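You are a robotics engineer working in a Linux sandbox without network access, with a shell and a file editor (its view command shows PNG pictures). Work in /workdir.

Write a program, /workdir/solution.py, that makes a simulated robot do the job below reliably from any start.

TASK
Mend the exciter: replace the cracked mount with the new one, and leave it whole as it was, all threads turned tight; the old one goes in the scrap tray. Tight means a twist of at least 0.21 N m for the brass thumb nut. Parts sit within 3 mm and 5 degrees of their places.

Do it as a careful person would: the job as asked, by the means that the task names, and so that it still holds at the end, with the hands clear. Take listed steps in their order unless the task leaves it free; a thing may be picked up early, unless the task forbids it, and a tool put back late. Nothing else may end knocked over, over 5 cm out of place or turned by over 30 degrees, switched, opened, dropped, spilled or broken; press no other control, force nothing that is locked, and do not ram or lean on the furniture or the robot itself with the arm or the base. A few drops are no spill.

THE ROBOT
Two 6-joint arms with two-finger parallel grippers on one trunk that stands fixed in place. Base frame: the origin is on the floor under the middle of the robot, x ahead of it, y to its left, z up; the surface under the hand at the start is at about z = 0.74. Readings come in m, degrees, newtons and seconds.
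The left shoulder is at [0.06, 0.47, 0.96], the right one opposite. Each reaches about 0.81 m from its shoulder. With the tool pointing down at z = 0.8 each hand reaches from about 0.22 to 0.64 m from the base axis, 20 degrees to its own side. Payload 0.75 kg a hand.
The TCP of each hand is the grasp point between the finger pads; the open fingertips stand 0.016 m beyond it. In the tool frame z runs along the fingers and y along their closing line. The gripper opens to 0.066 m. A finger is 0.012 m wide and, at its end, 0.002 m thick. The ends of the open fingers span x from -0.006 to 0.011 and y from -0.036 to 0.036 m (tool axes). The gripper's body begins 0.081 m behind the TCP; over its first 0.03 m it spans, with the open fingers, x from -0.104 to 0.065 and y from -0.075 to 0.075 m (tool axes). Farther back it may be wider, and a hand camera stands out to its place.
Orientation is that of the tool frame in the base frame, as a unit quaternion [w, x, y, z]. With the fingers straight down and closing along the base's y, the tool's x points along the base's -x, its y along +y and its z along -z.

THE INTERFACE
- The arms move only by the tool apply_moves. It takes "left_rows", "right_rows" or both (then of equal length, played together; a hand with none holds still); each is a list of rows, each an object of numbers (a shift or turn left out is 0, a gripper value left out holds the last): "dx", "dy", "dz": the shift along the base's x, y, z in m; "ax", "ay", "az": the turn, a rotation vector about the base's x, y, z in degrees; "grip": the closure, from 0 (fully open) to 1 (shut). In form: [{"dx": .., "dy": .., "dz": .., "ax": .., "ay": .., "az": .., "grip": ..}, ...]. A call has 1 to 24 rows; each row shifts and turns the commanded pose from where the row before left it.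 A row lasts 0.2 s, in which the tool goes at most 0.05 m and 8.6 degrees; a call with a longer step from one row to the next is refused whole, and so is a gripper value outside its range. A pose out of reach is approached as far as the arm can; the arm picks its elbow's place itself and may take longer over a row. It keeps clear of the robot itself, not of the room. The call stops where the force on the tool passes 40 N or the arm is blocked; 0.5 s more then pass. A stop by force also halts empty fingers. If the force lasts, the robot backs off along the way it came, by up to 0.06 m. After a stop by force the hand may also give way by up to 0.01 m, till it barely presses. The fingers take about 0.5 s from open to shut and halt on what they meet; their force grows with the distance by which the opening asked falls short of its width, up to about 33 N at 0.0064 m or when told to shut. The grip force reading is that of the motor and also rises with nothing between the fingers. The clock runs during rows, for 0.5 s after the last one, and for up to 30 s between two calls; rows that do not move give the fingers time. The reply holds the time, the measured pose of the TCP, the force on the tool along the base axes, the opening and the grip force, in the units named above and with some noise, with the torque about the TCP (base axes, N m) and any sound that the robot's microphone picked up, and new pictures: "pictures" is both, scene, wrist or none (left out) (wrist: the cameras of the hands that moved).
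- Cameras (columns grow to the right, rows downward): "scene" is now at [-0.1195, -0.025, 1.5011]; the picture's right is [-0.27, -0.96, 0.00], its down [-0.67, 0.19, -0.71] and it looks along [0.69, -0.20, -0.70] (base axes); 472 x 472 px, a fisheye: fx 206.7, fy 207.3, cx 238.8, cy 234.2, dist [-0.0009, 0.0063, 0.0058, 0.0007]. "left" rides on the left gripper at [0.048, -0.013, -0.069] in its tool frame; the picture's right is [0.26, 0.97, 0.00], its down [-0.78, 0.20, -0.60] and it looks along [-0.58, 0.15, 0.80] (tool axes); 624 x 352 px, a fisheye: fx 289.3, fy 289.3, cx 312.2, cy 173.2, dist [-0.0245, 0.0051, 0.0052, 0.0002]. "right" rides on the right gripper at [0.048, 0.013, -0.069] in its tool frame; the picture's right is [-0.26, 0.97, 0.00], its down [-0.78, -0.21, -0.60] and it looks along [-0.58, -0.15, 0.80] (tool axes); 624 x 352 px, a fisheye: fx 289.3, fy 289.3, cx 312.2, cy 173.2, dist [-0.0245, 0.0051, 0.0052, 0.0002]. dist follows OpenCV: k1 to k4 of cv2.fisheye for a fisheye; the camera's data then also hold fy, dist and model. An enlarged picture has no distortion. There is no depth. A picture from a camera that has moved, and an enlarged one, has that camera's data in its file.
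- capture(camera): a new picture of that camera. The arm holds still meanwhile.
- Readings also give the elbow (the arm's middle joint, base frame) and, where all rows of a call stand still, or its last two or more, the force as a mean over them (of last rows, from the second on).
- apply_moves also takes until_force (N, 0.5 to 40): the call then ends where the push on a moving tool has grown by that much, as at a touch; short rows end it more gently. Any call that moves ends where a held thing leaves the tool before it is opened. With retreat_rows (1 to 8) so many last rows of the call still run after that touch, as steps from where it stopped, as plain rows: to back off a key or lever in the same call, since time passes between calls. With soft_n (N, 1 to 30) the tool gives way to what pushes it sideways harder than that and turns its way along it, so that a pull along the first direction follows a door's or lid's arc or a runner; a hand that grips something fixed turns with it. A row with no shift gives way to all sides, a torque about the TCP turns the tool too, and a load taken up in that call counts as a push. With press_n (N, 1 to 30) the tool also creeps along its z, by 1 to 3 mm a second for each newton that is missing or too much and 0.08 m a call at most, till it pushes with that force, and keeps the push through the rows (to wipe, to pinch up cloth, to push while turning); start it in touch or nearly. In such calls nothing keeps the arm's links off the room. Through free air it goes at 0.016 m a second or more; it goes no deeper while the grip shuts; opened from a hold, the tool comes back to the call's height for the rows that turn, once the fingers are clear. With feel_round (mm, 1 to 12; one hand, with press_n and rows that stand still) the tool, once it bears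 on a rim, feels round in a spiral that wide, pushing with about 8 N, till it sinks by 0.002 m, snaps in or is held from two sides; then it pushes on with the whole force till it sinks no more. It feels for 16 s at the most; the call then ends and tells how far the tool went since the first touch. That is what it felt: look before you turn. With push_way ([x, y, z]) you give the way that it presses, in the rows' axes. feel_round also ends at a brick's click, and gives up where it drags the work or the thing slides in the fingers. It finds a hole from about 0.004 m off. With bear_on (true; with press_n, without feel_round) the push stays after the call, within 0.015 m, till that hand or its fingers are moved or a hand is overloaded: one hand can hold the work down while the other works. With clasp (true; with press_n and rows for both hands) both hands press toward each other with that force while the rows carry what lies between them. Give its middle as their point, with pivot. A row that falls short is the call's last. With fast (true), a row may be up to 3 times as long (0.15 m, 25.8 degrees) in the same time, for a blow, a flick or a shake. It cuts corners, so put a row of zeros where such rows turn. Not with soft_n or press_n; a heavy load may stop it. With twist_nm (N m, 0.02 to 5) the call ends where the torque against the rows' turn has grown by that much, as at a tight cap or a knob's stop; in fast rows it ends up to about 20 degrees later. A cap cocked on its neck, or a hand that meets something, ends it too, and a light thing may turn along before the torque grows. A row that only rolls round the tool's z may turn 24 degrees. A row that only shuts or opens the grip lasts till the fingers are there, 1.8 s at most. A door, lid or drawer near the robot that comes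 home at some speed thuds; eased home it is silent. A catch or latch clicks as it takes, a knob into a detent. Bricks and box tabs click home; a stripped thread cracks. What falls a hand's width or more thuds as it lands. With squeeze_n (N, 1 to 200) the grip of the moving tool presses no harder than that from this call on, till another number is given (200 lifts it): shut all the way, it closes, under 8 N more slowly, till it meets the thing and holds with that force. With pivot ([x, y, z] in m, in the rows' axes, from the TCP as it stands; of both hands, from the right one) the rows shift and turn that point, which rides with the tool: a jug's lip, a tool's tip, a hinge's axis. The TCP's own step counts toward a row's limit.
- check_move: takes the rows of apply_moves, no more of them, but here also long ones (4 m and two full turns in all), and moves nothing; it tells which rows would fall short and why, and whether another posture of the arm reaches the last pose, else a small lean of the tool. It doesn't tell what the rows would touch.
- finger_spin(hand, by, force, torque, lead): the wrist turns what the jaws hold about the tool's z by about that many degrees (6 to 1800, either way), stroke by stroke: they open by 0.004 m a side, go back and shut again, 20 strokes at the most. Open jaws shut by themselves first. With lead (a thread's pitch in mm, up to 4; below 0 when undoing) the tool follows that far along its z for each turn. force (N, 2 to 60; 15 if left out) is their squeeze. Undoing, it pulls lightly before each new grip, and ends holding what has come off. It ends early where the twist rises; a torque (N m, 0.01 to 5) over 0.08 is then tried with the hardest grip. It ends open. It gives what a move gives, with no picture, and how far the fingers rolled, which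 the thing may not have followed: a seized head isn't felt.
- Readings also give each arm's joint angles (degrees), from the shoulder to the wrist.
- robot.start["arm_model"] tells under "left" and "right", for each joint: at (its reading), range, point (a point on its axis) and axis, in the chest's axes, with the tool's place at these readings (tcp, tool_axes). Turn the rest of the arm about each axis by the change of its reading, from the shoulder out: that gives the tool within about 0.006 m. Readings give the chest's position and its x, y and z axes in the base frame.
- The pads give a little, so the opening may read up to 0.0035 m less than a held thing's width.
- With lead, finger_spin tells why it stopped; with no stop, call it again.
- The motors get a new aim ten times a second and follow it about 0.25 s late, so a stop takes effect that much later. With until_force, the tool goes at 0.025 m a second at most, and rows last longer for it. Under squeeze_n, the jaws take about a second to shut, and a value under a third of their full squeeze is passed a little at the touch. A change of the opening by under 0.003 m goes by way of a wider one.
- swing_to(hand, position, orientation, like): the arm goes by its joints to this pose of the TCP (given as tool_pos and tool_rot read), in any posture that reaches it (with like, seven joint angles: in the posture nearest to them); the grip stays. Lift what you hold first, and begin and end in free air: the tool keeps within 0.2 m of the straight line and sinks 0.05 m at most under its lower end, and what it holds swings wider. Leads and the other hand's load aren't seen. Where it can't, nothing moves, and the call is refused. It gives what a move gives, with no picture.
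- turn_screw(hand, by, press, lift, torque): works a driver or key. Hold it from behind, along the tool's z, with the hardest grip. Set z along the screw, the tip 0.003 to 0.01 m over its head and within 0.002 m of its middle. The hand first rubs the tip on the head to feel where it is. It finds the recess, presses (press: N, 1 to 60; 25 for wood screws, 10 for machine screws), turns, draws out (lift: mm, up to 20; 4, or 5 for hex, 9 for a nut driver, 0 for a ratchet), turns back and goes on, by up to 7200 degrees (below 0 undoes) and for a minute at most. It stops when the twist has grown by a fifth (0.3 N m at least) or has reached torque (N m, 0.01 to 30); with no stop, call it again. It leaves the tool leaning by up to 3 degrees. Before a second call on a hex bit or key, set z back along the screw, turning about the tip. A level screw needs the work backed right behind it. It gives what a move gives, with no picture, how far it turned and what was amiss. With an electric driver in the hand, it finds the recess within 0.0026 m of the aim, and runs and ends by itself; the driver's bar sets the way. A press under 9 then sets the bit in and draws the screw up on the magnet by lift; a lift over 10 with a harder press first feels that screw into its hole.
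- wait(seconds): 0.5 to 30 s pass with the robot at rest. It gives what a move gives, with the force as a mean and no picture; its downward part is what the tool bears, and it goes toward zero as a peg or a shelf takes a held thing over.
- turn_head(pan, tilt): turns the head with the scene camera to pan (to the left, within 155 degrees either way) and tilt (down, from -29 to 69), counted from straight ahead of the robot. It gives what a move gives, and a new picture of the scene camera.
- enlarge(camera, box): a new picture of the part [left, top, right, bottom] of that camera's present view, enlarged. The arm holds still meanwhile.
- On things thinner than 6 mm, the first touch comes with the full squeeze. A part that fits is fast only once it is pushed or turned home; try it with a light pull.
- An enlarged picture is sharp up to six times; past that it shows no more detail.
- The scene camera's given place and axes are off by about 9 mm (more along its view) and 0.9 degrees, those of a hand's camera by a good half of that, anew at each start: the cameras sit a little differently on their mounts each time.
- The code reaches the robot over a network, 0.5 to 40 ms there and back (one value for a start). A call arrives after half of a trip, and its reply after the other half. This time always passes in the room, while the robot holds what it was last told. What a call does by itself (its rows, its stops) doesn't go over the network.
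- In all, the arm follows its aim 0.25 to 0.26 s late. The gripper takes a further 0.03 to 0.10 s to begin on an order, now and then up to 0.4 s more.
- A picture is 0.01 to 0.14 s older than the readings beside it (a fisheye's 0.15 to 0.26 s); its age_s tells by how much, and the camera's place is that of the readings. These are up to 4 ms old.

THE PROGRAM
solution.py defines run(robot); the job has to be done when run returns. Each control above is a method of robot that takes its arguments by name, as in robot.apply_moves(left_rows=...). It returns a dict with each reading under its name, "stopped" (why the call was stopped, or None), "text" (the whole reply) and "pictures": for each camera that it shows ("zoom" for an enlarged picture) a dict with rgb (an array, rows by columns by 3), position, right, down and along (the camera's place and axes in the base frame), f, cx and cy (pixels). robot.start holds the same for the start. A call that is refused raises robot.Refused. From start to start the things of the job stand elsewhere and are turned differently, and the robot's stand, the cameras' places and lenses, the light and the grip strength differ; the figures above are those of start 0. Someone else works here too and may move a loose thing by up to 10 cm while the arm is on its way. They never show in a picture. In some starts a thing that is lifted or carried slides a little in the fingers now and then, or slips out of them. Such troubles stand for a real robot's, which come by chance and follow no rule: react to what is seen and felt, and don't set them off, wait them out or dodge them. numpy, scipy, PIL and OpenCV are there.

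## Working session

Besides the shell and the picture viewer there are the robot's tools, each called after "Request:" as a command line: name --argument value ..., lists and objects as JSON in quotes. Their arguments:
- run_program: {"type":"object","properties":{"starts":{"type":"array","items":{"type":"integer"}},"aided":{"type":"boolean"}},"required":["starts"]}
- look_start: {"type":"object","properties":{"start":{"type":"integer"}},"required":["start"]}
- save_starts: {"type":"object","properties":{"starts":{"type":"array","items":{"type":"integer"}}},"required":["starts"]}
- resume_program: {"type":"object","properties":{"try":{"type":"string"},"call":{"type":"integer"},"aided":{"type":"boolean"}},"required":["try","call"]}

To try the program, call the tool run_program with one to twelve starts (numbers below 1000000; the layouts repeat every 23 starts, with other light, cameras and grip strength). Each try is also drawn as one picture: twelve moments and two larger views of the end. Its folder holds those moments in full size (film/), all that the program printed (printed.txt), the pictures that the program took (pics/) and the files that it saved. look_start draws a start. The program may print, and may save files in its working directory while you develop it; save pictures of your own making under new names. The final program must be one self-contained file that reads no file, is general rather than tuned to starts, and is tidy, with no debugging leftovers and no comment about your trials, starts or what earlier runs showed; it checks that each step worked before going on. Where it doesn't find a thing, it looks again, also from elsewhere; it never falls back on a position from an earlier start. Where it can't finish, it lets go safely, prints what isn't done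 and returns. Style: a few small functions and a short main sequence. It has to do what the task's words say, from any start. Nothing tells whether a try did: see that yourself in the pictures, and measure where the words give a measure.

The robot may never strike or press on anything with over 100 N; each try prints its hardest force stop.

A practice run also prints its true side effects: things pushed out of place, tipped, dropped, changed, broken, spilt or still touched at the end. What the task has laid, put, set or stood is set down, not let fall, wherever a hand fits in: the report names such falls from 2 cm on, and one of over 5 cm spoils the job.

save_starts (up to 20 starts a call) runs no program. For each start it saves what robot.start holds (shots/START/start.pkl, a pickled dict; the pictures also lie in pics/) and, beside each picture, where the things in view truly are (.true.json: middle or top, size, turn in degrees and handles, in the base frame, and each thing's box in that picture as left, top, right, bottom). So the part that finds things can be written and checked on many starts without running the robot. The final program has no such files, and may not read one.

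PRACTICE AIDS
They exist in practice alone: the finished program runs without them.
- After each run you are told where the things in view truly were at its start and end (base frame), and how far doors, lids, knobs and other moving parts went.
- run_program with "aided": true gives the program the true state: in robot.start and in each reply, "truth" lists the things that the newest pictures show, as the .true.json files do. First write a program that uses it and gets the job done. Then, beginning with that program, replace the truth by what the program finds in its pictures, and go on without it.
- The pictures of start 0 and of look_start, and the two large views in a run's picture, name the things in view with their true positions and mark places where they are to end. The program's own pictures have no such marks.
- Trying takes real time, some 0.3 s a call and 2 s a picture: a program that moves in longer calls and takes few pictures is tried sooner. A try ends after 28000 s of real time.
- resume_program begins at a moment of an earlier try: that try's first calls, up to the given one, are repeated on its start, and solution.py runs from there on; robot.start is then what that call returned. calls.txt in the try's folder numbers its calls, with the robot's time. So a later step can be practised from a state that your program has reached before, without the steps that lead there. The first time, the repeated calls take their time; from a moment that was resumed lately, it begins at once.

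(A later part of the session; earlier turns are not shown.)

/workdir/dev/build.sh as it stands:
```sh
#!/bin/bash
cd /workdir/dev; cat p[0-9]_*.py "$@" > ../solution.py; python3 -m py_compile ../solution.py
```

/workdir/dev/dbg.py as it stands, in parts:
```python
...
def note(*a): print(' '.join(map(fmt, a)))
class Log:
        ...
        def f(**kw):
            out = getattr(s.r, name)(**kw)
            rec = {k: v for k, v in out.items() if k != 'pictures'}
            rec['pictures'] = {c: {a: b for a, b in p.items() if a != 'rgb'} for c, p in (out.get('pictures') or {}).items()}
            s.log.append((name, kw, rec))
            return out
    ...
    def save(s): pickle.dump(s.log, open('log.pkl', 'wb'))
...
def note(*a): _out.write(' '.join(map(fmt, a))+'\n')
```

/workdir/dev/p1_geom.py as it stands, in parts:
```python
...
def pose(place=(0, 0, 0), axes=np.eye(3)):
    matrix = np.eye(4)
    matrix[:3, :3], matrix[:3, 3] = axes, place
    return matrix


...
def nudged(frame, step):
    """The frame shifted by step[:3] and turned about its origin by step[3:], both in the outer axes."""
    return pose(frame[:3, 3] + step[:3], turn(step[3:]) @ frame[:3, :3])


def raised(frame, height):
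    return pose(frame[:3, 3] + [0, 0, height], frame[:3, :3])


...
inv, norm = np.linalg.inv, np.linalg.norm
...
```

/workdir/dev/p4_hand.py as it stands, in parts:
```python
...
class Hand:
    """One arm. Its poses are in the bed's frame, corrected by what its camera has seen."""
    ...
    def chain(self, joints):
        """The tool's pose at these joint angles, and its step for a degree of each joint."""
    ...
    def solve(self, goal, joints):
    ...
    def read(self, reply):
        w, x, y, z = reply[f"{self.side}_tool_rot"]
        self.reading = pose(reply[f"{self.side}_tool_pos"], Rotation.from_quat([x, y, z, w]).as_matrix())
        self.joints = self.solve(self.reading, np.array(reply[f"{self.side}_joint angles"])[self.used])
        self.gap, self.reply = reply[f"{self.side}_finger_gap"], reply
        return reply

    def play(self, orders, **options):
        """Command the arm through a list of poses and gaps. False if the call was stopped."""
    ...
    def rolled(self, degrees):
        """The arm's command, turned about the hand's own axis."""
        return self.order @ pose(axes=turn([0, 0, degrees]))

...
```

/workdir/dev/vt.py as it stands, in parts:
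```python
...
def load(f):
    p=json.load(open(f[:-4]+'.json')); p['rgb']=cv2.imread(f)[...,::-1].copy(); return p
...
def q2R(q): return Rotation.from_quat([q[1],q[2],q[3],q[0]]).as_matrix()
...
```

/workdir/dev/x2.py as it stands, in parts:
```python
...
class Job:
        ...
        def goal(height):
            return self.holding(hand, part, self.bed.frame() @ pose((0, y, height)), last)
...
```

```bash
cd /workdir/runs/017_start0; cat printed.txt | head; grep -v "^left_\|^chest\|^head" notes.txt | cut -c1-260
```

```text
every row is in reach
right hand would fall short: row 1 (row 1: the arm is stretched; short by 0.431 m and 0.0 degrees; no clear posture reaches the last pose from here)
start pos [361.8 -209.5 1036.7] q [40.8 8.0 84.4 0.1 88.2 40.6] lag [0.0 0.0 -0.0 0.0 0.0 0.0] F [1.4 -0.2 1.3] t 0.00 
  roll 150 pos [360.7 -211.9 1039.4] q [40.9 8.4 83.4 -0.6 90.1 175.0] lag [-0.2 -0.4 1.0 0.6 -1.9 15.6] F [-7.4 -5.6 -3.8] t 2.20 
  roll -300 pos [361.1 -212.0 1040.5] q [40.3 8.8 82.7 0.5 90.9 -124.8] lag [0.5 -0.7 1.7 -0.5 -2.7 15.4] F [-9.3 -7.8 -5.9] t 5.70 
  roll 150 pos [364.3 -210.5 1033.5] q [40.3 8.7 84.0 0.2 88.5 24.4] lag [0.4 -0.7 0.3 -0.2 -0.3 16.2] F [7.5 6.0 3.9] t 7.90 
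swing pos [446.4 -200.2 931.2] q [34.9 25.8 78.3 0.1 77.1 0.1] lag [-0.2 -0.0 -0.9 -0.1 -0.2 -0.4] F [-10.3 -6.4 -1.8] t 9.00 
clock: 9.0
right_tool_pos: [0.4464, -0.2002, 0.9312]
right_tool_rot: [-0.01, -0.298, 0.954, -0.002]
right_contact_force: [-10.3, -6.4, -1.8]
right_ft_torque: [-0.08, 0.24, -0.02]
right_finger_gap: 0.0659
right_gripper_force: 0.1
right_joint angles: [34.9, 25.9, 0.0, 78.2, 0.1, 77.2, 0.1]
right_elbow: [0.2121, -0.3667, 1.2044]
  roll 150 pos [449.8 -199.4 930.6] q [34.8 26.1 77.9 0.0 76.6 149.0] lag [-0.1 -0.4 -0.5 -0.0 0.1 0.6] F [1.5 1.1 4.3] t 11.20 
  roll -300 pos [450.5 -199.7 930.0] q [34.7 26.3 77.8 -0.1 76.6 -149.7] lag [-0.0 -0.5 -0.3 0.1 0.1 -0.7] F [2.0 1.2 3.0] t 14.50 
  roll 150 pos [450.4 -199.5 930.0] q [34.7 26.3 77.8 -0.0 76.7 -0.9] lag [-0.0 -0.5 -0.3 0.0 0.1 0.5] F [-7.8 -5.2 -0.8] t 16.60 
d0.56 dz0.030[0.6 -0.1 -11.6 -0.3 1.2 0.1] pos [588.7 -277.9 904.4] q [19.9 49.5 41.5 0.1 90.3 -0.3] lag [-0.1 -0.8 0.0 0.1 -0.3 0.5] F [-17.8 -6.5 -2.1] t 19.80 
d0.56 dz0.000[-0.5 -0.6 -12.7 -0.4 1.0 0.0] pos [587.6 -278.4 873.3] q [20.0 49.6 47.3 -0.1 84.2 -0.1] lag [0.2 -3.2 0.4 -0.2 -0.4 0.4] F [23.1 7.3 -0.3] t 21.70 
d0.56 dz0.012[-0.3 0.2 -5.3 -0.0 0.7 0.0] pos [587.8 -277.6 892.7] q [19.9 48.7 45.3 0.2 86.7 -0.2] lag [0.2 -3.1 -0.3 -0.0 -0.2 0.5] F [-1.4 -1.4 -5.5] t 23.80 
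d0.56 dz0.000[-1.0 -0.4 -5.2 -0.4 0.5 0.0] pos [587.1 -278.2 880.8] q [20.1 48.7 47.5 -0.2 84.4 0.0] lag [0.1 -3.1 0.4 -0.1 -0.7 0.3] F [12.9 3.6 -1.6] t 25.40 
d0.56 dz0.030[0.6 0.7 -1.2 -0.1 -0.0 0.0] pos [588.7 -277.1 914.8] q [20.1 48.0 42.4 -0.1 89.7 -0.0] lag [-0.2 -3.1 -0.3 0.3 -0.0 -0.2] F [-1.8 -0.9 -5.5] t 27.50 
d0.56 dz0.010[0.2 0.1 -5.2 0.1 0.4 0.0] pos [588.3 -277.7 890.8] q [19.9 48.5 46.0 0.2 85.8 -0.2] lag [-0.1 -0.6 0.5 0.1 -0.5 -0.1] F [3.1 1.6 4.5] t 29.40 
d0.56 dz0.000[-1.5 -0.6 -2.5 -0.2 0.1 0.1] pos [586.6 -278.4 883.5] q [20.1 48.0 48.4 -0.2 83.8 -0.1] lag [0.1 -2.8 -0.5 -0.0 -0.0 0.4] F [23.0 7.7 -0.1] t 30.80 
d0.56 dz-0.005[-0.1 0.2 -0.5 -0.1 -0.0 -0.1] pos [588.0 -277.6 880.5] q [20.1 48.4 48.2 -0.1 83.5 0.1] lag [-0.2 -0.2 -0.7 0.3 -0.3 0.3] F [-6.1 -1.5 1.9] t 32.10 
d0.56 dz-0.010[-0.8 -0.7 -3.7 -0.0 0.1 -0.2] pos [587.3 -278.5 872.3] q [19.9 48.5 49.5 0.0 82.1 0.1] lag [-0.1 -0.2 -0.7 0.2 0.3 -0.3] F [4.9 1.2 4.3] t 33.40 
relax pos [587.4 -278.1 874.1] q [20.0 48.5 49.2 0.0 82.4 0.1] lag [-0.0 -1.6 -0.2 0.1 -0.2 0.0] F [-13.0 -5.3 -3.0] t 34.20 
  roll 150 pos [588.2 -278.7 874.0] q [19.8 48.6 49.1 0.2 82.3 149.6] lag [0.1 -1.6 -0.1 -0.1 -0.2 0.5] F [0.8 0.0 -0.9] t 36.30 
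  roll -300 pos [588.0 -278.4 874.2] q [19.9 48.6 49.1 0.1 82.3 -149.3] lag [0.0 -1.6 -0.1 -0.1 -0.2 -0.6] F [-7.1 -2.4 -1.3] t 39.60 
  roll 150 pos [588.7 -278.4 876.8] q [19.9 48.5 48.7 0.1 82.7 -0.5] lag [0.1 -1.5 0.2 -0.0 -0.5 0.6] F [-6.5 -2.5 -0.4] t 41.70 
d0.58 dz0.030[0.6 0.5 -1.0 -0.1 0.1 -0.1] pos [607.5 -270.4 915.0] q [20.1 58.7 21.7 -0.1 99.7 0.1] lag [0.0 -1.2 0.8 -0.0 -0.5 0.2] F [1.1 0.2 2.5] t 44.20 
d0.58 dz0.000[-0.4 0.1 -0.3 0.1 0.0 0.0] pos [606.5 -270.8 885.7] q [20.0 55.8 33.1 0.1 91.2 -0.1] lag [-0.1 -3.0 -0.4 0.2 -0.0 -0.2] F [26.4 9.6 0.8] t 46.30 
d0.58 dz0.012[2.4 0.6 0.4 0.0 -0.1 -0.3] pos [609.3 -270.3 898.4] q [20.0 57.7 27.0 -0.0 95.3 0.2] lag [-0.1 -1.9 2.1 -0.1 -1.2 -0.0] F [-1.5 -0.9 2.0] t 48.20 
d0.58 dz0.000[0.2 0.5 1.2 0.3 -0.2 0.1] pos [607.1 -270.4 887.2] q [20.0 55.7 32.9 0.2 91.1 -0.2] lag [0.1 -3.1 -0.2 0.1 -0.1 -0.1] F [25.7 9.6 1.0] t 50.00 
d0.58 dz0.030[0.9 -0.4 -1.4 -0.1 -0.1 0.1] pos [607.8 -271.3 914.6] q [20.0 57.9 23.4 -0.1 98.6 -0.2] lag [0.1 -1.1 -0.3 -0.0 -0.1 0.4] F [8.7 2.3 3.4] t 52.10 
d0.58 dz0.010[0.7 1.6 1.9 -0.0 0.1 0.3] pos [607.6 -269.3 897.9] q [20.1 57.3 27.8 0.0 95.1 -0.2] lag [-0.0 -4.4 2.5 0.2 -1.8 0.4] F [25.2 8.3 0.6] t 54.10 
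d0.58 dz0.000[0.6 0.2 3.4 0.3 -0.4 -0.1] pos [607.5 -270.7 889.4] q [19.9 55.5 32.9 0.1 91.1 -0.0] lag [-0.1 -3.2 0.1 -0.3 -0.4 0.3] F [16.7 6.6 -1.0] t 55.80 
d0.58 dz-0.005[-2.3 -0.8 -6.4 -0.2 0.2 0.2] pos [604.6 -271.7 874.6] q [20.0 55.3 36.2 -0.1 88.8 -0.2] lag [0.0 -0.4 -2.3 -0.1 1.1 -0.0] F [-16.2 -6.2 -3.7] t 57.40 
d0.58 dz-0.010[-0.2 -0.1 2.6 0.1 -0.1 -0.1] pos [606.7 -271.0 878.6] q [20.0 55.6 34.7 0.1 89.5 -0.0] lag [-0.1 -0.5 -0.5 0.1 -0.2 0.3] F [-22.2 -8.7 -2.0] t 58.70 
relax pos [606.6 -270.9 875.6] q [20.0 55.6 35.3 0.1 89.0 -0.0] lag [-0.0 -1.9 -0.9 -0.0 0.4 0.1] F [19.9 6.8 0.7] t 59.40 
  roll 150 pos [608.2 -270.3 884.6] q [19.9 55.5 33.9 0.2 89.9 149.5] lag [-0.0 -1.8 0.6 -0.1 -0.6 0.6] F [-15.6 -5.6 -3.8] t 61.50 
  roll -300 pos [608.1 -270.4 882.2] q [19.9 55.5 34.3 0.2 89.5 -149.3] lag [-0.0 -1.9 0.3 -0.1 -0.3 -0.6] F [3.7 1.6 0.4] t 64.90 
  roll 150 pos [607.6 -271.2 878.0] q [20.0 55.7 34.8 -0.1 89.3 -0.4] lag [-0.0 -2.0 -0.3 0.1 0.1 0.5] F [18.4 6.2 0.8] t 67.00 
d0.60 dz0.030[0.1 0.5 1.3 0.1 0.1 -0.0] pos [624.5 -264.1 917.4] q [20.0 59.7 19.6 0.2 95.9 0.0] lag [0.1 -1.6 1.6 -0.0 -1.3 0.3] F [-14.6 -6.2 -1.2] t 69.10 
d0.60 dz0.000[0.1 0.6 1.9 0.2 -0.1 0.2] pos [624.5 -264.0 888.0] q [20.0 56.5 31.3 0.1 87.0 -0.2] lag [0.1 -3.4 0.3 -0.4 -0.5 0.0] F [26.4 9.2 0.7] t 71.30 
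d0.60 dz0.012[0.7 -0.0 -0.5 0.0 -0.6 -0.2] pos [625.1 -264.6 897.6] q [20.0 56.2 30.1 -0.2 88.1 0.1] lag [0.0 -0.2 -1.6 -0.1 0.9 0.2] F [-7.9 -2.9 -0.9] t 73.00 
d0.60 dz0.000[-0.2 -0.1 -0.2 -0.2 0.1 0.2] pos [624.2 -264.7 885.9] q [20.0 56.8 31.3 -0.2 87.1 -0.2] lag [-0.2 -0.8 0.2 0.2 -0.5 0.0] F [-16.1 -5.1 0.0] t 74.80 
d0.60 dz0.030[1.2 -0.0 0.5 0.1 -0.2 0.1] pos [625.6 -264.6 916.6] q [19.9 59.2 20.7 0.0 94.9 -0.2] lag [-0.1 -1.2 0.6 0.1 -0.5 0.4] F [-17.0 -5.7 -1.9] t 77.00 
d0.60 dz0.010[-0.6 -0.3 0.5 0.1 -0.2 -0.1] pos [623.8 -264.9 896.6] q [20.0 56.1 30.6 0.0 88.1 -0.0] lag [0.1 -2.5 -1.3 0.1 0.6 0.3] F [26.6 8.8 0.9] t 78.90 
d0.60 dz0.000[-1.3 0.2 -2.5 -0.0 0.3 0.2] pos [623.1 -264.4 883.6] q [20.0 56.6 32.1 0.1 86.7 -0.2] lag [0.0 -0.7 -0.7 0.0 0.2 0.1] F [-11.0 -4.2 0.0] t 80.70 
d0.60 dz-0.005[-0.3 -0.0 0.2 0.0 0.1 -0.1] pos [624.1 -264.6 881.3] q [20.0 56.6 32.5 0.1 86.1 -0.0] lag [-0.1 -3.1 -0.2 -0.3 -0.1 0.3] F [25.9 9.9 0.6] t 82.00 
d0.60 dz-0.010[-0.1 0.6 -0.1 0.1 -0.1 -0.2] pos [624.3 -264.0 876.0] q [20.0 56.4 33.9 0.0 84.6 0.2] lag [-0.0 -2.9 -0.6 -0.2 0.3 -0.2] F [23.7 9.3 0.6] t 83.50 
relax pos [621.2 -265.4 865.4] q [20.0 56.2 36.2 0.0 83.3 0.0] lag [-0.0 -1.7 -2.7 -0.1 1.4 0.3] F [18.3 6.0 -0.8] t 84.30 
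  roll 150 pos [624.6 -265.7 877.4] q [19.9 56.1 34.3 0.0 84.4 149.6] lag [0.1 -1.6 -0.6 -0.1 0.1 0.7] F [14.9 5.1 1.0] t 86.40 
  roll -300 pos [625.3 -264.8 881.7] q [20.0 55.9 33.7 -0.1 84.7 -149.4] lag [0.0 -1.4 -0.1 0.0 -0.2 -0.3] F [-13.7 -5.6 -1.9] t 89.80 
  roll 150 pos [624.6 -264.3 878.9] q [20.0 56.2 33.6 0.1 84.9 -0.4] lag [0.0 -1.7 -0.1 -0.2 -0.2 0.7] F [14.2 5.4 2.2] t 92.00 
d0.64 dz0.030[-0.4 -0.9 -5.8 -0.3 0.5 -0.2] pos [658.9 -252.8 910.2] q [20.0 61.2 19.0 -0.1 85.4 0.0] lag [0.1 -0.9 -0.9 -0.1 0.2 0.2] F [-11.5 -4.2 -2.2] t 94.30 
d0.64 dz0.000[0.9 0.2 6.7 -0.1 -0.3 0.2] pos [660.2 -251.7 892.7] q [20.0 58.3 28.1 -0.1 78.3 -0.3] lag [0.0 -3.2 1.0 0.2 -1.0 0.1] F [11.2 3.8 -1.1] t 96.50 
d0.64 dz0.012[-0.2 -0.1 -1.6 0.2 -0.1 -0.1] pos [659.1 -252.0 896.4] q [20.0 57.9 28.3 0.1 78.7 0.0] lag [-0.1 -0.1 -2.1 0.0 1.0 0.2] F [-18.4 -6.0 -3.1] t 98.00 
d0.64 dz0.000[-1.0 -0.6 -9.4 -0.2 0.7 0.2] pos [658.3 -252.5 876.6] q [19.9 58.8 30.1 0.1 76.9 -0.3] lag [0.1 -1.2 -0.8 -0.3 0.3 0.2] F [2.6 1.0 0.7] t 99.70 
d0.64 dz0.030[0.4 -0.5 4.1 -0.0 -0.2 -0.2] pos [659.7 -252.4 920.1] q [20.0 61.7 16.3 -0.1 87.0 0.2] lag [0.1 -1.5 1.4 -0.1 -1.0 0.1] F [-12.3 -4.7 0.0] t 101.80 
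d0.64 dz0.010[0.6 1.1 3.6 0.2 -0.4 -0.1] pos [659.9 -250.8 899.6] q [20.0 58.3 26.9 0.0 79.4 0.1] lag [0.0 -3.1 -0.1 0.0 -0.1 -0.2] F [23.2 9.1 1.1] t 104.00 
d0.64 dz0.000[0.9 -1.0 6.5 0.1 -0.4 -0.1] pos [660.2 -252.9 892.5] q [19.9 57.8 29.3 -0.0 77.6 -0.0] lag [-0.0 -2.8 0.2 -0.2 -0.5 -0.1] F [-7.1 -1.0 -5.2] t 105.70 
d0.64 dz-0.005[1.2 -0.2 2.2 -0.0 -0.3 -0.0] pos [660.5 -252.1 883.2] q [20.0 58.2 30.3 -0.1 76.3 -0.1] lag [0.1 -1.0 0.5 0.2 -0.5 -0.1] F [-19.4 -7.7 -1.0] t 107.60 
d0.64 dz-0.010[1.6 1.0 2.1 0.1 -0.3 0.1] pos [660.9 -250.9 878.1] q [20.0 58.5 30.6 -0.0 75.7 -0.1] lag [0.0 -3.6 1.5 0.1 -0.9 -0.0] F [23.0 7.2 0.5] t 109.10 
relax pos [661.2 -250.7 877.9] q [20.0 58.5 30.7 -0.0 75.5 -0.1] lag [-0.0 -2.2 0.3 0.0 -0.3 0.1] F [7.5 2.5 0.4] t 109.80 
  roll 150 pos [661.5 -250.8 878.7] q [20.0 58.4 30.7 0.0 75.4 149.5] lag [0.0 -2.2 0.4 -0.0 -0.4 0.4] F [4.0 1.6 -0.3] t 112.10 
  roll -300 pos [660.0 -251.7 874.6] q [20.0 58.4 31.4 -0.1 75.2 -149.5] lag [0.0 -2.2 -0.3 0.1 -0.2 -0.5] F [-8.0 -2.2 -2.8] t 115.40 
  roll 150 pos [661.0 -250.4 879.7] q [20.1 58.2 30.8 0.0 75.4 -0.6] lag [-0.0 -1.9 0.1 -0.0 -0.3 0.5] F [-15.4 -5.2 -3.0] t 117.60 
STOPPED stopped in row 1 (right hand): the force on the tool changed by as much as was asked; the commanded pose now lies on the row's line, as far along as the tool got
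stop pos [662.0 -250.5 882.0] q [20.0 58.3 30.3 0.1 75.7 -0.5] lag [-0.0 -0.0 0.0 0.0 -0.0 0.0] F [12.3 4.6 3.3] t 118.30 
  roll 150 pos [658.3 -250.6 886.7] q [20.5 63.5 18.8 -1.2 84.8 138.8] lag [-0.5 -5.3 11.7 1.3 -9.3 10.7] F [-11.2 -4.8 0.7] t 120.50 
  roll -300 pos [654.3 -255.4 861.2] q [19.6 65.1 20.0 0.8 84.6 -161.0] lag [0.4 -6.9 10.4 -0.7 -9.1 10.5] F [16.8 4.5 -3.0] t 123.80 
  roll 150 pos [658.2 -253.8 864.8] q [19.7 58.2 33.6 0.7 73.8 -12.2] lag [0.3 0.1 -3.3 -0.6 1.8 11.7] F [25.4 9.2 -0.7] t 126.00 
swing pos [656.5 -254.3 858.5] q [19.7 58.6 33.9 0.6 73.8 -12.1] lag [-0.0 -0.4 -0.3 0.1 0.0 -0.1] F [-15.2 -3.8 0.2] t 126.80 
  roll 150 pos [656.1 -254.7 851.7] q [19.7 59.4 33.4 0.6 73.9 137.1] lag [-0.0 -1.3 0.3 0.1 -0.3 0.7] F [-8.5 -3.4 -0.6] t 128.90 
  roll -300 pos [655.1 -255.0 846.0] q [19.7 59.8 33.8 0.6 73.6 -161.5] lag [-0.0 -1.6 -0.1 0.1 0.0 -0.7] F [13.5 4.9 1.0] t 132.20 
  roll 150 pos [654.6 -254.9 846.5] q [19.7 59.6 34.0 0.7 73.7 -12.6] lag [-0.0 -1.4 -0.4 -0.0 0.1 0.4] F [-9.7 -3.4 -1.6] t 134.40 
```

```bash
cd /workdir/dev
cat > e13.py <<'E'
def run(robot):
    r = Log(robot); h = Hand(r, 'right', np.eye(4))
    def state():
        lag = h.solve(h.order, h.joints) - h.joints; F = np.array(h.reply['right_contact_force'])
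        return '%.2f/%.2f/%.0f' % (lag[1], lag[2], F[:2] @ [np.cos(.35), np.sin(.35)])
    def sync(goal):
        x, y, z, w = Rotation.from_matrix(goal[:3, :3]).as_quat()
        h.read(r.swing_to(hand='right', position=goal[:3, 3].tolist(), orientation=[w, x, y, z])); h.order = goal
    def rep(tag, f, n=10):
        out = []
        for i in range(n): f(i); out.append(state())
        note(tag, *out)
    try:
        for q2, q3 in ((56, 32), (46, 55)):
            q = np.array([20, q2, q3, 0, 170-q2-q3, 0.]); sync(h.chain(q - [0, 2, 0, 0, 0, 0])[0]); sync(h.chain(q)[0])
            q = q - [0, 1.4, 0, 0, 0, 0]; sync(h.chain(q)[0]); note('q', h.joints, state())
            rep('zero', lambda i: h.play([h.order]))
            rep('roll', lambda i: h.play([h.rolled(10*(-1)**i)]))
            rep('roll90', lambda i: h.play([h.rolled(90*(-1)**i)]), 6)
            rep('tiny', lambda i: h.play([raised(h.order, 0.0001*(-1)**i)]))
            rep('swing', lambda i: sync(h.chain(q)[0]), 6)
            rep('q2step', lambda i: h.play([h.chain(q + [0, 0.7*(-1)**(i//3), 0, 0, 0, 0])[0]]), 12)
            rep('q2swing', lambda i: sync(h.chain(q + [0, 0.7*(-1)**(i//2), 0, 0, 0, 0])[0]), 8)
            rep('q3step', lambda i: h.play([h.chain(q + [0, 0, 1.5*(-1)**(i//3), 0, 0, 0])[0]]), 12)
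            rep('q3swing', lambda i: sync(h.chain(q + [0, 0, 1.5*(-1)**(i//2), 0, 0, 0])[0]), 8)
            rep('q5step', lambda i: h.play([h.chain(q + [0, 0, 0, 0, 1.5*(-1)**(i//3), 0])[0]]), 12)
    except Exception as e:
        import traceback; print(traceback.format_exc()[-600:])
    finally:
        r.save()
E
./build.sh dbg.py e13.py
```

```text
(no output)
```

Request:
run_program --starts '[0]' --aided true

```text
start 0: the program ran to its end; ended at 152 s after 194 calls; force stops 0; side effects: none; picture: runs/018_start0/film.png
truly, at the start (base frame, m): exciter bed middle [0.495, -0.085, 0.791], turned -90.0 degrees; motor platform middle [0.495, -0.085, 0.817], turned -90.0 degrees; mount middle [0.381, 0.117, 0.759], turned -5.0 degrees; top bush middle [0.495, -0.007, 0.805], turned -90.0 degrees; mount middle [0.495, -0.163, 0.778], turned -90.0 degrees; top bush middle [0.495, -0.163, 0.805], turned -90.0 degrees; brass thumb nut middle [0.495, -0.007, 0.82], turned -90.0 degrees; brass thumb nut middle [0.495, -0.163, 0.82], turned -90.0 degrees; cracked mount middle [0.495, -0.007, 0.778], turned -90.0 degrees; scrap tray top [0.47, -0.33, 0.756], turned -90.0 degrees; scrap tray middle [0.47, -0.33, 0.767], turned -90.0 degrees; exciter repair board middle [0.53, -0.085, 0.746], turned -90.0 degrees
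truly, at the end (base frame, m): exciter bed middle [0.495, -0.085, 0.791], turned -90.0 degrees; motor platform middle [0.495, -0.085, 0.817], turned -90.0 degrees; mount middle [0.381, 0.117, 0.759], turned -5.0 degrees; mount middle [0.495, -0.163, 0.778], turned -90.0 degrees; top bush middle [0.495, -0.163, 0.805], turned -90.0 degrees; brass thumb nut middle [0.495, -0.163, 0.82], turned -90.0 degrees; scrap tray top [0.47, -0.33, 0.756], turned -90.0 degrees; scrap tray middle [0.47, -0.33, 0.767], turned -90.0 degrees; exciter repair board middle [0.53, -0.085, 0.746], turned -90.0 degrees; exciter leaflet middle [0.785, -0.052, 0.873], turned -90.0 degrees; folded blue t-shirt middle [0.742, -0.549, 0.779], turned 91.0 degrees; green t-shirt middle [0.76, -0.549, 0.801]; folded blue t-shirt middle [0.749, -0.554, 0.758], turned 89.0 degrees; shirt board middle [0.745, -0.55, 0.744], turned -90.0 degrees
```

```bash
cd /workdir/runs/018_start0; cat printed.txt | head; cat notes.txt
```

```text
q [20.1 56.8 32.9 0.1 81.6 0.3] -2.15/-0.95/21
zero -2.14/-0.96/19 -2.12/-1.00/19 -2.12/-0.98/17 -2.15/-0.90/16 -2.15/-0.88/16 -2.08/-0.97/15 -2.09/-0.95/15 -2.07/-0.97/14 -2.07/-0.95/14 -2.10/-0.87/13
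roll -1.79/-0.63/-6 -1.76/-0.33/-15 -2.06/-0.23/17 -1.72/-1.06/5 -1.88/-0.44/12 -1.93/-0.63/-12 -1.85/0.07/11 -1.77/-0.40/-14 -1.70/-1.36/-10 -1.96/-0.82/19
roll90 -2.10/-0.90/4 -1.65/-0.19/1 -1.87/-0.61/18 -1.67/-0.11/-17 -1.53/0.61/3 -1.82/-1.11/7
tiny -2.01/-0.91/22 -2.02/-0.87/20 -2.02/-0.89/20 -1.95/-0.99/19 -1.95/-1.00/17 -1.81/-1.27/19 -1.80/-1.28/18 -1.74/-1.36/4 -1.79/-1.23/4 -1.77/-1.20/5
swing -1.62/-1.28/-12 -1.46/-1.55/-11 -1.65/-1.11/-9 -1.70/-0.98/-9 -1.55/-1.22/-7 -1.58/-1.15/-7
q2step -1.04/-0.82/13 -1.04/-0.88/12 -0.99/-1.01/12 -2.23/-0.77/5 -2.17/-0.82/-8 -2.35/-0.41/-6 -0.98/0.63/-7 -0.85/0.19/6 -1.02/0.48/6 -2.32/-0.27/-8 -2.27/-0.24/3 -2.28/-0.19/4
q2swing -0.89/-0.70/-20 -0.99/-0.54/10 -2.48/-0.40/25 -2.25/-0.86/23 -1.00/-0.65/12 -1.02/-0.68/11 -2.25/-0.68/-9 -2.17/-0.31/-11
q3step -1.75/0.96/-5 -1.64/0.70/7 -1.79/0.98/7 -1.30/0.19/-19 -1.41/0.46/-16 -1.27/0.18/-15 -1.74/0.69/-1 -1.83/0.87/-12 -1.88/0.98/-12 -1.43/1.25/-23 -1.77/1.96/-22 -1.99/2.39/-23
q3swing -2.91/0.12/25 -2.95/0.10/26 -2.45/-1.56/-2 -2.48/-1.07/-4 -2.58/-0.20/12 -2.55/-0.23/8 -2.36/-1.04/-4 -2.41/-0.86/-3
q5step -2.26/-0.30/7 -2.29/-0.22/12 -2.22/-0.33/12 -2.51/0.43/12 -2.43/0.26/11 -2.48/0.38/11 -2.54/-0.56/9 -2.55/-0.52/12 -2.53/-0.54/12 -2.33/-0.16/-8 -2.18/-0.34/-8 -2.24/-0.18/-7
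q [19.9 46.9 55.5 -0.0 68.9 -0.1] -2.28/-0.46/7
zero -2.30/-0.39/6 -2.29/-0.36/7 -2.23/-0.42/7 -2.23/-0.39/6 -2.12/-0.57/6 -2.11/-0.56/6 -2.15/-0.48/6 -2.14/-0.47/6 -2.13/-0.45/6 -2.13/-0.42/5
roll -2.06/-0.48/-8 -2.10/-0.32/4 -2.15/-0.19/7 -2.13/-0.18/14 -2.17/-0.10/1 -2.10/-0.46/17 -2.06/-0.52/-3 -2.11/-0.62/16 -2.05/-0.66/-7 -2.02/-0.65/-1
roll90 -2.03/-0.50/-8 -2.09/-0.09/-9 -1.91/-0.17/-9 -1.93/-0.42/6 -1.88/-0.56/8 -1.90/-0.71/-0
tiny -1.84/-0.74/-9 -1.91/-0.50/-7 -1.93/-0.45/2 -1.84/-0.57/3 -1.86/-0.54/3 -1.78/-0.67/-9 -1.80/-0.59/-10 -1.85/-0.41/-8 -1.77/-0.55/-8 -1.79/-0.46/0
swing -1.77/-0.46/1 -1.79/-0.40/0 -1.79/-0.40/0 -1.79/-0.37/1 -1.79/-0.36/1 -1.81/-0.30/1
q2step -1.04/-0.58/-14 -1.06/-0.39/-16 -1.08/-0.33/-14 -2.53/-0.15/7 -2.46/-0.29/9 -2.50/-0.16/8 -1.07/-0.25/-11 -1.07/-0.25/-10 -0.99/-0.39/-9 -2.44/0.12/-8 -2.43/0.20/1 -2.44/0.23/7
q2swing -1.00/-0.17/-3 -0.91/-0.38/-3 -2.37/-0.20/3 -2.36/-0.16/3 -0.92/-0.30/8 -0.93/-0.35/8 -2.29/-0.40/12 -2.27/-0.41/12
q3step -1.73/-0.37/6 -1.76/-0.27/-2 -1.77/-0.23/-2 -1.68/-0.31/-12 -1.62/-0.08/-12 -1.65/0.01/-11 -1.70/0.64/-4 -1.71/0.63/4 -1.78/0.78/3 -1.62/0.26/-13 -1.58/0.42/-15 -1.60/0.51/-3
q3swing -1.72/-0.12/13 -1.69/-0.27/12 -1.61/-1.39/-7 -1.67/-1.13/-6 -1.68/-0.00/11 -1.65/-0.32/12 -1.56/-0.94/-9 -1.53/-0.86/-10
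q5step -1.58/-0.15/11 -1.60/-0.20/9 -1.71/0.03/9 -1.59/-0.25/5 -1.53/-0.37/5 -1.53/-0.37/6 -1.65/-0.47/8 -1.69/-0.39/10 -1.67/-0.43/8 -1.55/-0.66/-8 -1.60/-0.52/-8 -1.63/-0.43/-6
```

```bash
cd /workdir/dev; export OMP_NUM_THREADS=1 OPENBLAS_NUM_THREADS=1; cat > t10.py <<'E'
from vt import *
exec(open('p4_hand.py').read())
import sys
class R: pass
def table(run,start,side):
    r=R(); r.start=pickle.load(open(f'../shots/{start}/start.pkl','rb')); h=Hand(r,side,np.eye(4)); order=h.reading.copy(); out=[]
    for name,kw,o in pickle.load(open(run+'/log.pkl','rb')):
        if side+'_tool_pos' not in o: continue
        tot=np.zeros(6)
        if name=='swing_to' and kw['hand']==side: order=pose(kw['position'],q2R(kw['orientation']))
        for row in kw.get(side+'_rows',[]):
            s=np.array([row.get(k,0) for k in ('dx','dy','dz','ax','ay','az')],float); order=nudged(order,s); tot+=s
        h.read(o); J=h.chain(h.joints)[1]
        W=np.r_[o[side+'_contact_force'],o[side+'_ft_torque']]; tau=-(np.degrees(J[:3]).T@W[:3]+J[3:].T@W[3:])
        try: aim=h.solve(order,h.joints)
        except Exception: continue
        out.append((name,tot,h.joints,aim,tau,o['clock']))
    return out
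if __name__=='__main__':
    T=table('../runs/018_start0',0,'right')
    S=[t for t in T if t[0]=='swing_to']; K=[]
    for j in range(6):
        A=np.array([[t[3][j]-t[2][j],1] for t in S]); b=np.array([t[4][j] for t in S]); k=np.linalg.lstsq(A,b,rcond=None)[0]; K.append(k); print(j,k,np.std(A@k-b),np.std(b))
    for t in T[:100]:
        print(t[0][:5],'%5.1f'%(norm(t[1]*[1e3,1e3,1e3,1,1,1])),' '.join('%6.2f'%x for x in t[2][[1,2,4]]),'| lag',' '.join('%5.2f'%x for x in (t[3]-t[2])[[0,1,2,4]]),'| tau',' '.join('%5.2f'%x for x in t[4]))
E
python3 t10.py
```

```text
0 [ 1.8749 -0.0491] 0.3062898268213463 0.3158437344047296
1 [-0.3146 -1.3128] 1.994051629871107 2.004429359479152
2 [4.2884 2.6234] 2.2915502268839947 2.9486015142844697
3 [ 0.1067 -0.0125] 0.10180767648731819 0.10218536270733156
4 [-2.0241  0.6245] 2.262452735119745 2.305978509260183
5 [ 0.0837 -0.0029] 0.0202305810590586 0.021769918835362653
swing   0.0  54.15  33.30  81.96 | lag -0.13 -0.15 -1.30  0.04 | tau -0.32 -2.74 -4.89 -0.12 -4.50 -0.05
swing   0.0  56.42  32.71  81.94 | lag -0.14 -0.42 -0.71  0.06 | tau -0.30 -3.45 -5.50 -0.16 -4.74 -0.05
swing   0.0  56.75  32.95  81.59 | lag -0.10 -2.15 -0.95  0.41 | tau -0.37  2.08  4.18 -0.09  3.92 -0.04
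apply   0.0  56.74  32.96  81.59 | lag -0.09 -2.14 -0.96  0.41 | tau -0.88  1.64  3.64 -0.26  3.52 -0.01
apply   0.0  56.72  33.00  81.57 | lag -0.09 -2.12 -1.00  0.43 | tau -0.01  1.37  3.58  0.02  3.61 -0.04
apply   0.0  56.72  32.98  81.59 | lag -0.09 -2.12 -0.98  0.41 | tau -0.11  1.59  3.42  0.00  3.27 -0.01
apply   0.0  56.75  32.90  81.64 | lag -0.07 -2.15 -0.90  0.36 | tau -0.33  1.46  3.16 -0.11  3.04 -0.04
apply   0.0  56.75  32.88  81.66 | lag -0.07 -2.15 -0.88  0.34 | tau  0.01  1.42  3.15  0.03  3.03 -0.01
apply   0.0  56.68  32.97  81.64 | lag -0.07 -2.08 -0.97  0.36 | tau  0.33  1.03  2.82  0.13  2.88 -0.02
apply   0.0  56.69  32.95  81.66 | lag -0.07 -2.09 -0.95  0.34 | tau  0.16  1.07  2.81  0.08  2.84 -0.02
apply   0.0  56.67  32.97  81.65 | lag -0.06 -2.07 -0.97  0.35 | tau  0.28  0.90  2.53  0.10  2.59 -0.03
apply   0.0  56.67  32.95  81.67 | lag -0.06 -2.07 -0.95  0.33 | tau -0.49  0.61  2.37 -0.14  2.58  0.00
apply   0.0  56.70  32.87  81.72 | lag -0.05 -2.10 -0.87  0.28 | tau  0.01  0.13  2.04  0.01  2.46 -0.01
apply  10.0  56.39  32.64  81.92 | lag -0.06 -1.79 -0.63  0.08 | tau  0.30 -2.14 -1.97  0.08 -1.10  0.03
apply  10.0  56.36  32.33  82.26 | lag -0.06 -1.76 -0.33 -0.26 | tau  0.01 -3.42 -3.90  0.08 -2.71  0.00
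apply  10.0  56.66  32.24  82.22 | lag -0.03 -2.06 -0.23 -0.22 | tau  0.02  1.81  3.38  0.07  3.09  0.03
apply  10.0  56.32  33.06  81.70 | lag -0.06 -1.72 -1.06  0.30 | tau -0.14 -0.61  0.42 -0.13  0.95 -0.04
apply  10.0  56.48  32.44  82.05 | lag -0.01 -1.88 -0.44 -0.05 | tau  0.42  0.74  2.05  0.20  2.06  0.01
apply  10.0  56.53  32.63  81.90 | lag -0.03 -1.93 -0.63  0.10 | tau  0.27 -2.95 -3.31  0.11 -2.25  0.01
apply  10.0  56.44  31.93  82.32 | lag -0.05 -1.85  0.07 -0.32 | tau -0.39  1.26  2.24 -0.13  2.00  0.05
apply  10.0  56.37  32.40  82.07 | lag -0.04 -1.77 -0.40 -0.07 | tau -0.05 -2.83 -3.57 -0.09 -2.67 -0.03
apply  10.0  56.30  33.37  81.50 | lag -0.05 -1.70 -1.36  0.50 | tau  0.14 -3.22 -3.17  0.07 -1.87  0.00
apply  10.0  56.56  32.82  81.69 | lag -0.05 -1.96 -0.82  0.31 | tau -0.20  1.95  3.83 -0.03  3.53 -0.00
apply  90.0  56.65  33.00  81.69 | lag -0.07 -2.10 -0.90  0.22 | tau -0.53 -1.12  0.02 -0.17  0.75 -0.00
apply  90.0  56.25  32.19  82.16 | lag -0.02 -1.65 -0.19 -0.16 | tau  0.33 -0.17  0.00  0.01  0.07 -0.05
apply  90.0  56.42  32.71  81.73 | lag -0.03 -1.87 -0.61  0.17 | tau  0.09  2.26  3.88 -0.02  3.43  0.02
apply  90.0  56.27  32.11  82.19 | lag  0.01 -1.67 -0.11 -0.19 | tau  0.57 -3.21 -4.11  0.14 -3.14  0.01
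apply  90.0  56.09  31.49  82.49 | lag -0.04 -1.53  0.61 -0.58 | tau  0.54  1.27  1.06  0.19  0.50  0.00
apply  90.0  56.42  33.11  81.52 | lag  0.00 -1.82 -1.11  0.48 | tau -0.60 -0.13  1.14 -0.15  1.58 -0.00
apply   0.1  56.62  32.89  81.78 | lag  0.00 -2.01 -0.91  0.24 | tau  0.15  2.53  4.58  0.09  4.12 -0.00
apply   0.1  56.62  32.87  81.80 | lag  0.00 -2.02 -0.87  0.20 | tau -0.82  1.61  3.76 -0.23  3.67 -0.02
apply   0.1  56.62  32.87  81.80 | lag  0.00 -2.02 -0.89  0.22 | tau -0.31  2.28  4.18 -0.06  3.78 -0.02
apply   0.1  56.55  32.99  81.74 | lag  0.01 -1.95 -0.99  0.26 | tau  0.21  1.56  3.58  0.13  3.47 -0.00
apply   0.1  56.55  32.97  81.76 | lag  0.01 -1.95 -1.00  0.26 | tau  0.05  1.20  3.17  0.01  3.18 -0.05
apply   0.1  56.41  33.27  81.50 | lag  0.01 -1.81 -1.27  0.50 | tau -0.38  1.69  3.68 -0.10  3.47 -0.06
apply   0.1  56.41  33.25  81.52 | lag  0.01 -1.80 -1.28  0.50 | tau -0.24  1.98  3.72  0.00  3.36 -0.01
apply   0.1  56.34  33.36  81.48 | lag  0.01 -1.74 -1.36  0.52 | tau  0.43 -0.85  0.16  0.21  0.77 -0.03
apply   0.1  56.39  33.21  81.58 | lag  0.02 -1.79 -1.23  0.44 | tau -0.58 -0.30  0.47 -0.19  0.81 -0.03
apply   0.1  56.37  33.20  81.60 | lag  0.02 -1.77 -1.20  0.40 | tau -0.20 -0.70  0.50  0.01  1.11 -0.01
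swing   0.0  56.22  33.28  81.56 | lag -0.00 -1.62 -1.28  0.44 | tau -0.17 -3.29 -3.42 -0.02 -2.13 -0.02
swing   0.0  56.06  33.55  81.32 | lag  0.03 -1.46 -1.55  0.68 | tau -0.64 -3.19 -3.24 -0.13 -1.97  0.02
swing   0.0  56.25  33.11  81.57 | lag  0.04 -1.65 -1.11  0.43 | tau  0.12 -3.34 -3.09  0.10 -1.71 -0.01
swing   0.0  56.30  32.98  81.66 | lag  0.04 -1.70 -0.98  0.34 | tau  0.42 -2.85 -2.83  0.20 -1.70  0.00
swing   0.0  56.15  33.22  81.45 | lag  0.04 -1.55 -1.22  0.55 | tau -0.01 -2.43 -2.23  0.04 -1.20  0.02
swing   0.0  56.18  33.15  81.49 | lag  0.02 -1.58 -1.15  0.51 | tau  0.04 -2.31 -2.16  0.05 -1.19 -0.01
apply   7.6  56.34  32.82  81.66 | lag  0.02 -1.04 -0.82  0.34 | tau -0.52  2.30  3.06 -0.19  2.34 -0.00
apply   0.0  56.34  32.88  81.60 | lag  0.02 -1.04 -0.88  0.40 | tau  0.11  1.95  2.83 -0.01  2.28 -0.03
apply   0.0  56.29  33.01  81.51 | lag  0.02 -0.99 -1.01  0.49 | tau -0.28  1.99  2.76 -0.13  2.15  0.01
apply  15.2  56.13  32.77  81.83 | lag -0.04 -2.23 -0.77  0.17 | tau -0.31 -1.14  0.11 -0.15  0.89  0.03
apply   0.0  56.07  32.82  81.85 | lag -0.08 -2.17 -0.82  0.15 | tau  0.40 -2.68 -2.61  0.06 -1.52  0.05
apply   0.0  56.25  32.41  82.08 | lag -0.09 -2.35 -0.41 -0.08 | tau  0.68 -3.22 -2.58  0.16 -1.16  0.04
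apply  15.2  56.28  31.37  82.69 | lag -0.05 -0.98  0.63 -0.69 | tau  0.37  0.50 -0.75  0.19 -1.34 -0.01
apply   0.0  56.15  31.81  82.38 | lag -0.03 -0.85  0.19 -0.38 | tau -0.21  2.57  2.22 -0.05  1.12  0.01
apply   0.0  56.32  31.52  82.63 | lag -0.06 -1.02  0.48 -0.63 | tau -0.26  2.29  2.07 -0.03  1.13 -0.01
apply  15.2  56.22  32.27  82.22 | lag -0.05 -2.32 -0.27 -0.22 | tau -0.24 -2.56 -2.56 -0.06 -1.58 -0.03
apply   0.0  56.17  32.24  82.17 | lag -0.06 -2.27 -0.24 -0.17 | tau -0.49 -0.52  0.23 -0.14  0.65 -0.02
apply   0.0  56.18  32.19  82.22 | lag -0.06 -2.28 -0.19 -0.22 | tau  0.32 -0.94  0.10  0.12  0.73 -0.06
swing   0.0  56.19  32.70  81.79 | lag -0.03 -0.89 -0.70  0.21 | tau -0.32 -3.27 -4.72 -0.04 -3.84 -0.03
swing   0.0  56.29  32.54  81.86 | lag -0.03 -0.99 -0.54  0.14 | tau -0.37  2.20  2.62 -0.07  1.84  0.02
swing   0.0  56.38  32.40  82.04 | lag -0.02 -2.48 -0.40 -0.04 | tau  0.29  2.66  5.12  0.03  4.77 -0.00
swing   0.0  56.15  32.86  81.70 | lag -0.04 -2.25 -0.86  0.30 | tau  0.51  1.99  4.40  0.09  4.22 -0.02
swing   0.0  56.30  32.65  81.65 | lag -0.03 -1.00 -0.65  0.35 | tau -0.20  2.12  2.84 -0.01  2.18 -0.00
swing   0.0  56.32  32.68  81.61 | lag -0.04 -1.02 -0.68  0.39 | tau  0.37  2.18  2.77  0.15  2.05  0.02
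swing   0.0  56.15  32.68  82.12 | lag  0.00 -2.25 -0.68 -0.12 | tau -0.20 -3.74 -3.29 -0.04 -1.73 -0.01
swing   0.0  56.07  32.31  82.23 | lag -0.02 -2.17 -0.31 -0.23 | tau -0.69 -3.41 -3.37 -0.17 -2.06  0.01
apply  17.4  56.35  32.54  82.42 | lag -0.06 -1.75  0.96 -0.42 | tau  0.24 -0.40 -0.82  0.15 -0.70  0.00
apply   0.0  56.24  32.80  82.27 | lag -0.05 -1.64  0.70 -0.27 | tau -0.75  2.02  2.15 -0.20  1.44  0.01
apply   0.0  56.39  32.52  82.52 | lag -0.05 -1.79  0.98 -0.52 | tau  0.12  2.48  2.44  0.09  1.52 -0.02
apply  20.3  55.90  30.31  82.76 | lag  0.01 -1.30  0.19 -0.76 | tau -0.11 -2.97 -4.42 -0.07 -3.98 -0.02
apply   0.0  56.01  30.04  82.90 | lag  0.01 -1.41  0.46 -0.90 | tau  0.08 -2.41 -3.70  0.06 -3.43  0.02
apply   0.0  55.87  30.32  82.66 | lag -0.00 -1.27  0.18 -0.66 | tau  0.71 -1.79 -3.28  0.26 -3.25  0.03
apply  20.3  56.34  32.81  82.36 | lag  0.01 -1.74  0.69 -0.36 | tau -0.27  0.56  0.20 -0.11 -0.07 -0.00
apply   0.0  56.43  32.63  82.59 | lag -0.00 -1.83  0.87 -0.59 | tau  0.05 -1.49 -2.48 -0.08 -2.12 -0.05
apply   0.0  56.48  32.52  82.65 | lag  0.00 -1.88  0.98 -0.65 | tau -0.17 -1.94 -2.76 -0.09 -2.19 -0.01
apply  20.3  56.03  29.25  83.10 | lag  0.02 -1.43  1.25 -1.10 | tau  0.23 -2.65 -4.57  0.06 -4.32 -0.01
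apply   0.0  56.37  28.54  83.46 | lag  0.01 -1.77  1.96 -1.46 | tau  0.17 -2.77 -4.51  0.00 -4.21 -0.05
apply   0.0  56.59  28.11  83.68 | lag  0.01 -1.99  2.39 -1.68 | tau  0.33 -2.38 -4.35  0.10 -4.30  0.01
swing   0.0  57.51  33.38  82.28 | lag -0.01 -2.91  0.12 -0.28 | tau -0.00  1.93  4.71  0.02  4.62 -0.01
swing   0.0  57.55  33.40  82.33 | lag -0.01 -2.95  0.10 -0.33 | tau -0.23  2.31  5.07 -0.06  4.85 -0.04
swing   0.0  57.05  32.06  81.61 | lag -0.00 -2.45 -1.56  0.39 | tau -0.32 -2.43 -1.56 -0.17 -0.46  0.01
swing   0.0  57.08  31.57  81.71 | lag  0.02 -2.48 -1.07  0.29 | tau  0.19 -3.51 -2.47 -0.04 -0.88 -0.01
swing   0.0  57.18  33.70  81.82 | lag -0.01 -2.58 -0.20  0.18 | tau  0.48  0.01  1.96  0.25  2.54  0.00
swing   0.0  57.15  33.73  81.94 | lag  0.00 -2.55 -0.23  0.06 | tau -0.31 -1.06  0.75  0.01  1.70  0.02
swing   0.0  56.96  31.54  82.10 | lag  0.00 -2.36 -1.04 -0.10 | tau -0.16 -3.01 -2.34 -0.11 -1.15  0.02
swing   0.0  57.01  31.36  82.23 | lag  0.04 -2.41 -0.86 -0.23 | tau  0.03 -2.48 -1.90 -0.06 -0.94 -0.03
apply  14.2  56.86  32.30  83.19 | lag  0.02 -2.26 -0.30  0.31 | tau  0.05 -0.24  1.07  0.10  1.61 -0.05
apply   0.0  56.89  32.22  83.24 | lag  0.03 -2.29 -0.22  0.26 | tau -0.36  1.08  2.51 -0.07  2.59 -0.03
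apply   0.0  56.82  32.33  83.20 | lag  0.04 -2.22 -0.33  0.30 | tau -0.20  0.80  2.32 -0.03  2.53 -0.04
apply  10.9  57.11  31.57  81.43 | lag  0.05 -2.51  0.43 -0.93 | tau  0.01  0.15  1.75  0.09  2.07 -0.02
apply   0.0  57.03  31.74  81.24 | lag  0.04 -2.43  0.26 -0.74 | tau  0.25  0.82  1.91  0.14  1.86 -0.02
apply   0.0  57.08  31.62  81.31 | lag  0.05 -2.48  0.38 -0.81 | tau -0.33  0.58  1.75 -0.06  1.79  0.03
apply  10.9  57.14  32.56  83.09 | lag  0.08 -2.54 -0.56  0.41 | tau  0.18 -0.08  1.41  0.02  1.96 -0.08
apply   0.0  57.15  32.52  83.13 | lag  0.08 -2.55 -0.52  0.37 | tau -0.32  0.27  2.05 -0.11  2.55  0.01
apply   0.0  57.13  32.54  83.14 | lag  0.08 -2.53 -0.54  0.36 | tau -0.14  0.16  2.02 -0.04  2.58  0.01
apply  10.9  56.93  32.16  81.27 | lag  0.08 -2.33 -0.16 -0.77 | tau  0.09 -2.68 -2.75 -0.02 -1.92 -0.01
apply   0.0  56.78  32.34  81.01 | lag  0.05 -2.18 -0.34 -0.51 | tau -0.19 -2.73 -2.84 -0.12 -1.98 -0.05
apply   0.0  56.84  32.18  81.11 | lag  0.06 -2.24 -0.18 -0.61 | tau  0.30 -2.35 -2.37  0.02 -1.63 -0.03
swing   0.0  47.06  55.05  68.96 | lag  0.09 -3.06 -0.05  0.04 | tau  0.01  0.67  4.54  0.03  3.81 -0.01
swing   0.0  46.93  55.40  68.76 | lag  0.06 -0.93 -0.40  0.24 | tau -0.00 -0.62 -1.23 -0.08 -0.71  0.01
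swing   0.0  46.88  55.46  68.86 | lag  0.07 -2.28 -0.46  0.14 | tau  0.22 -0.86  0.90  0.12  1.27 -0.00
```

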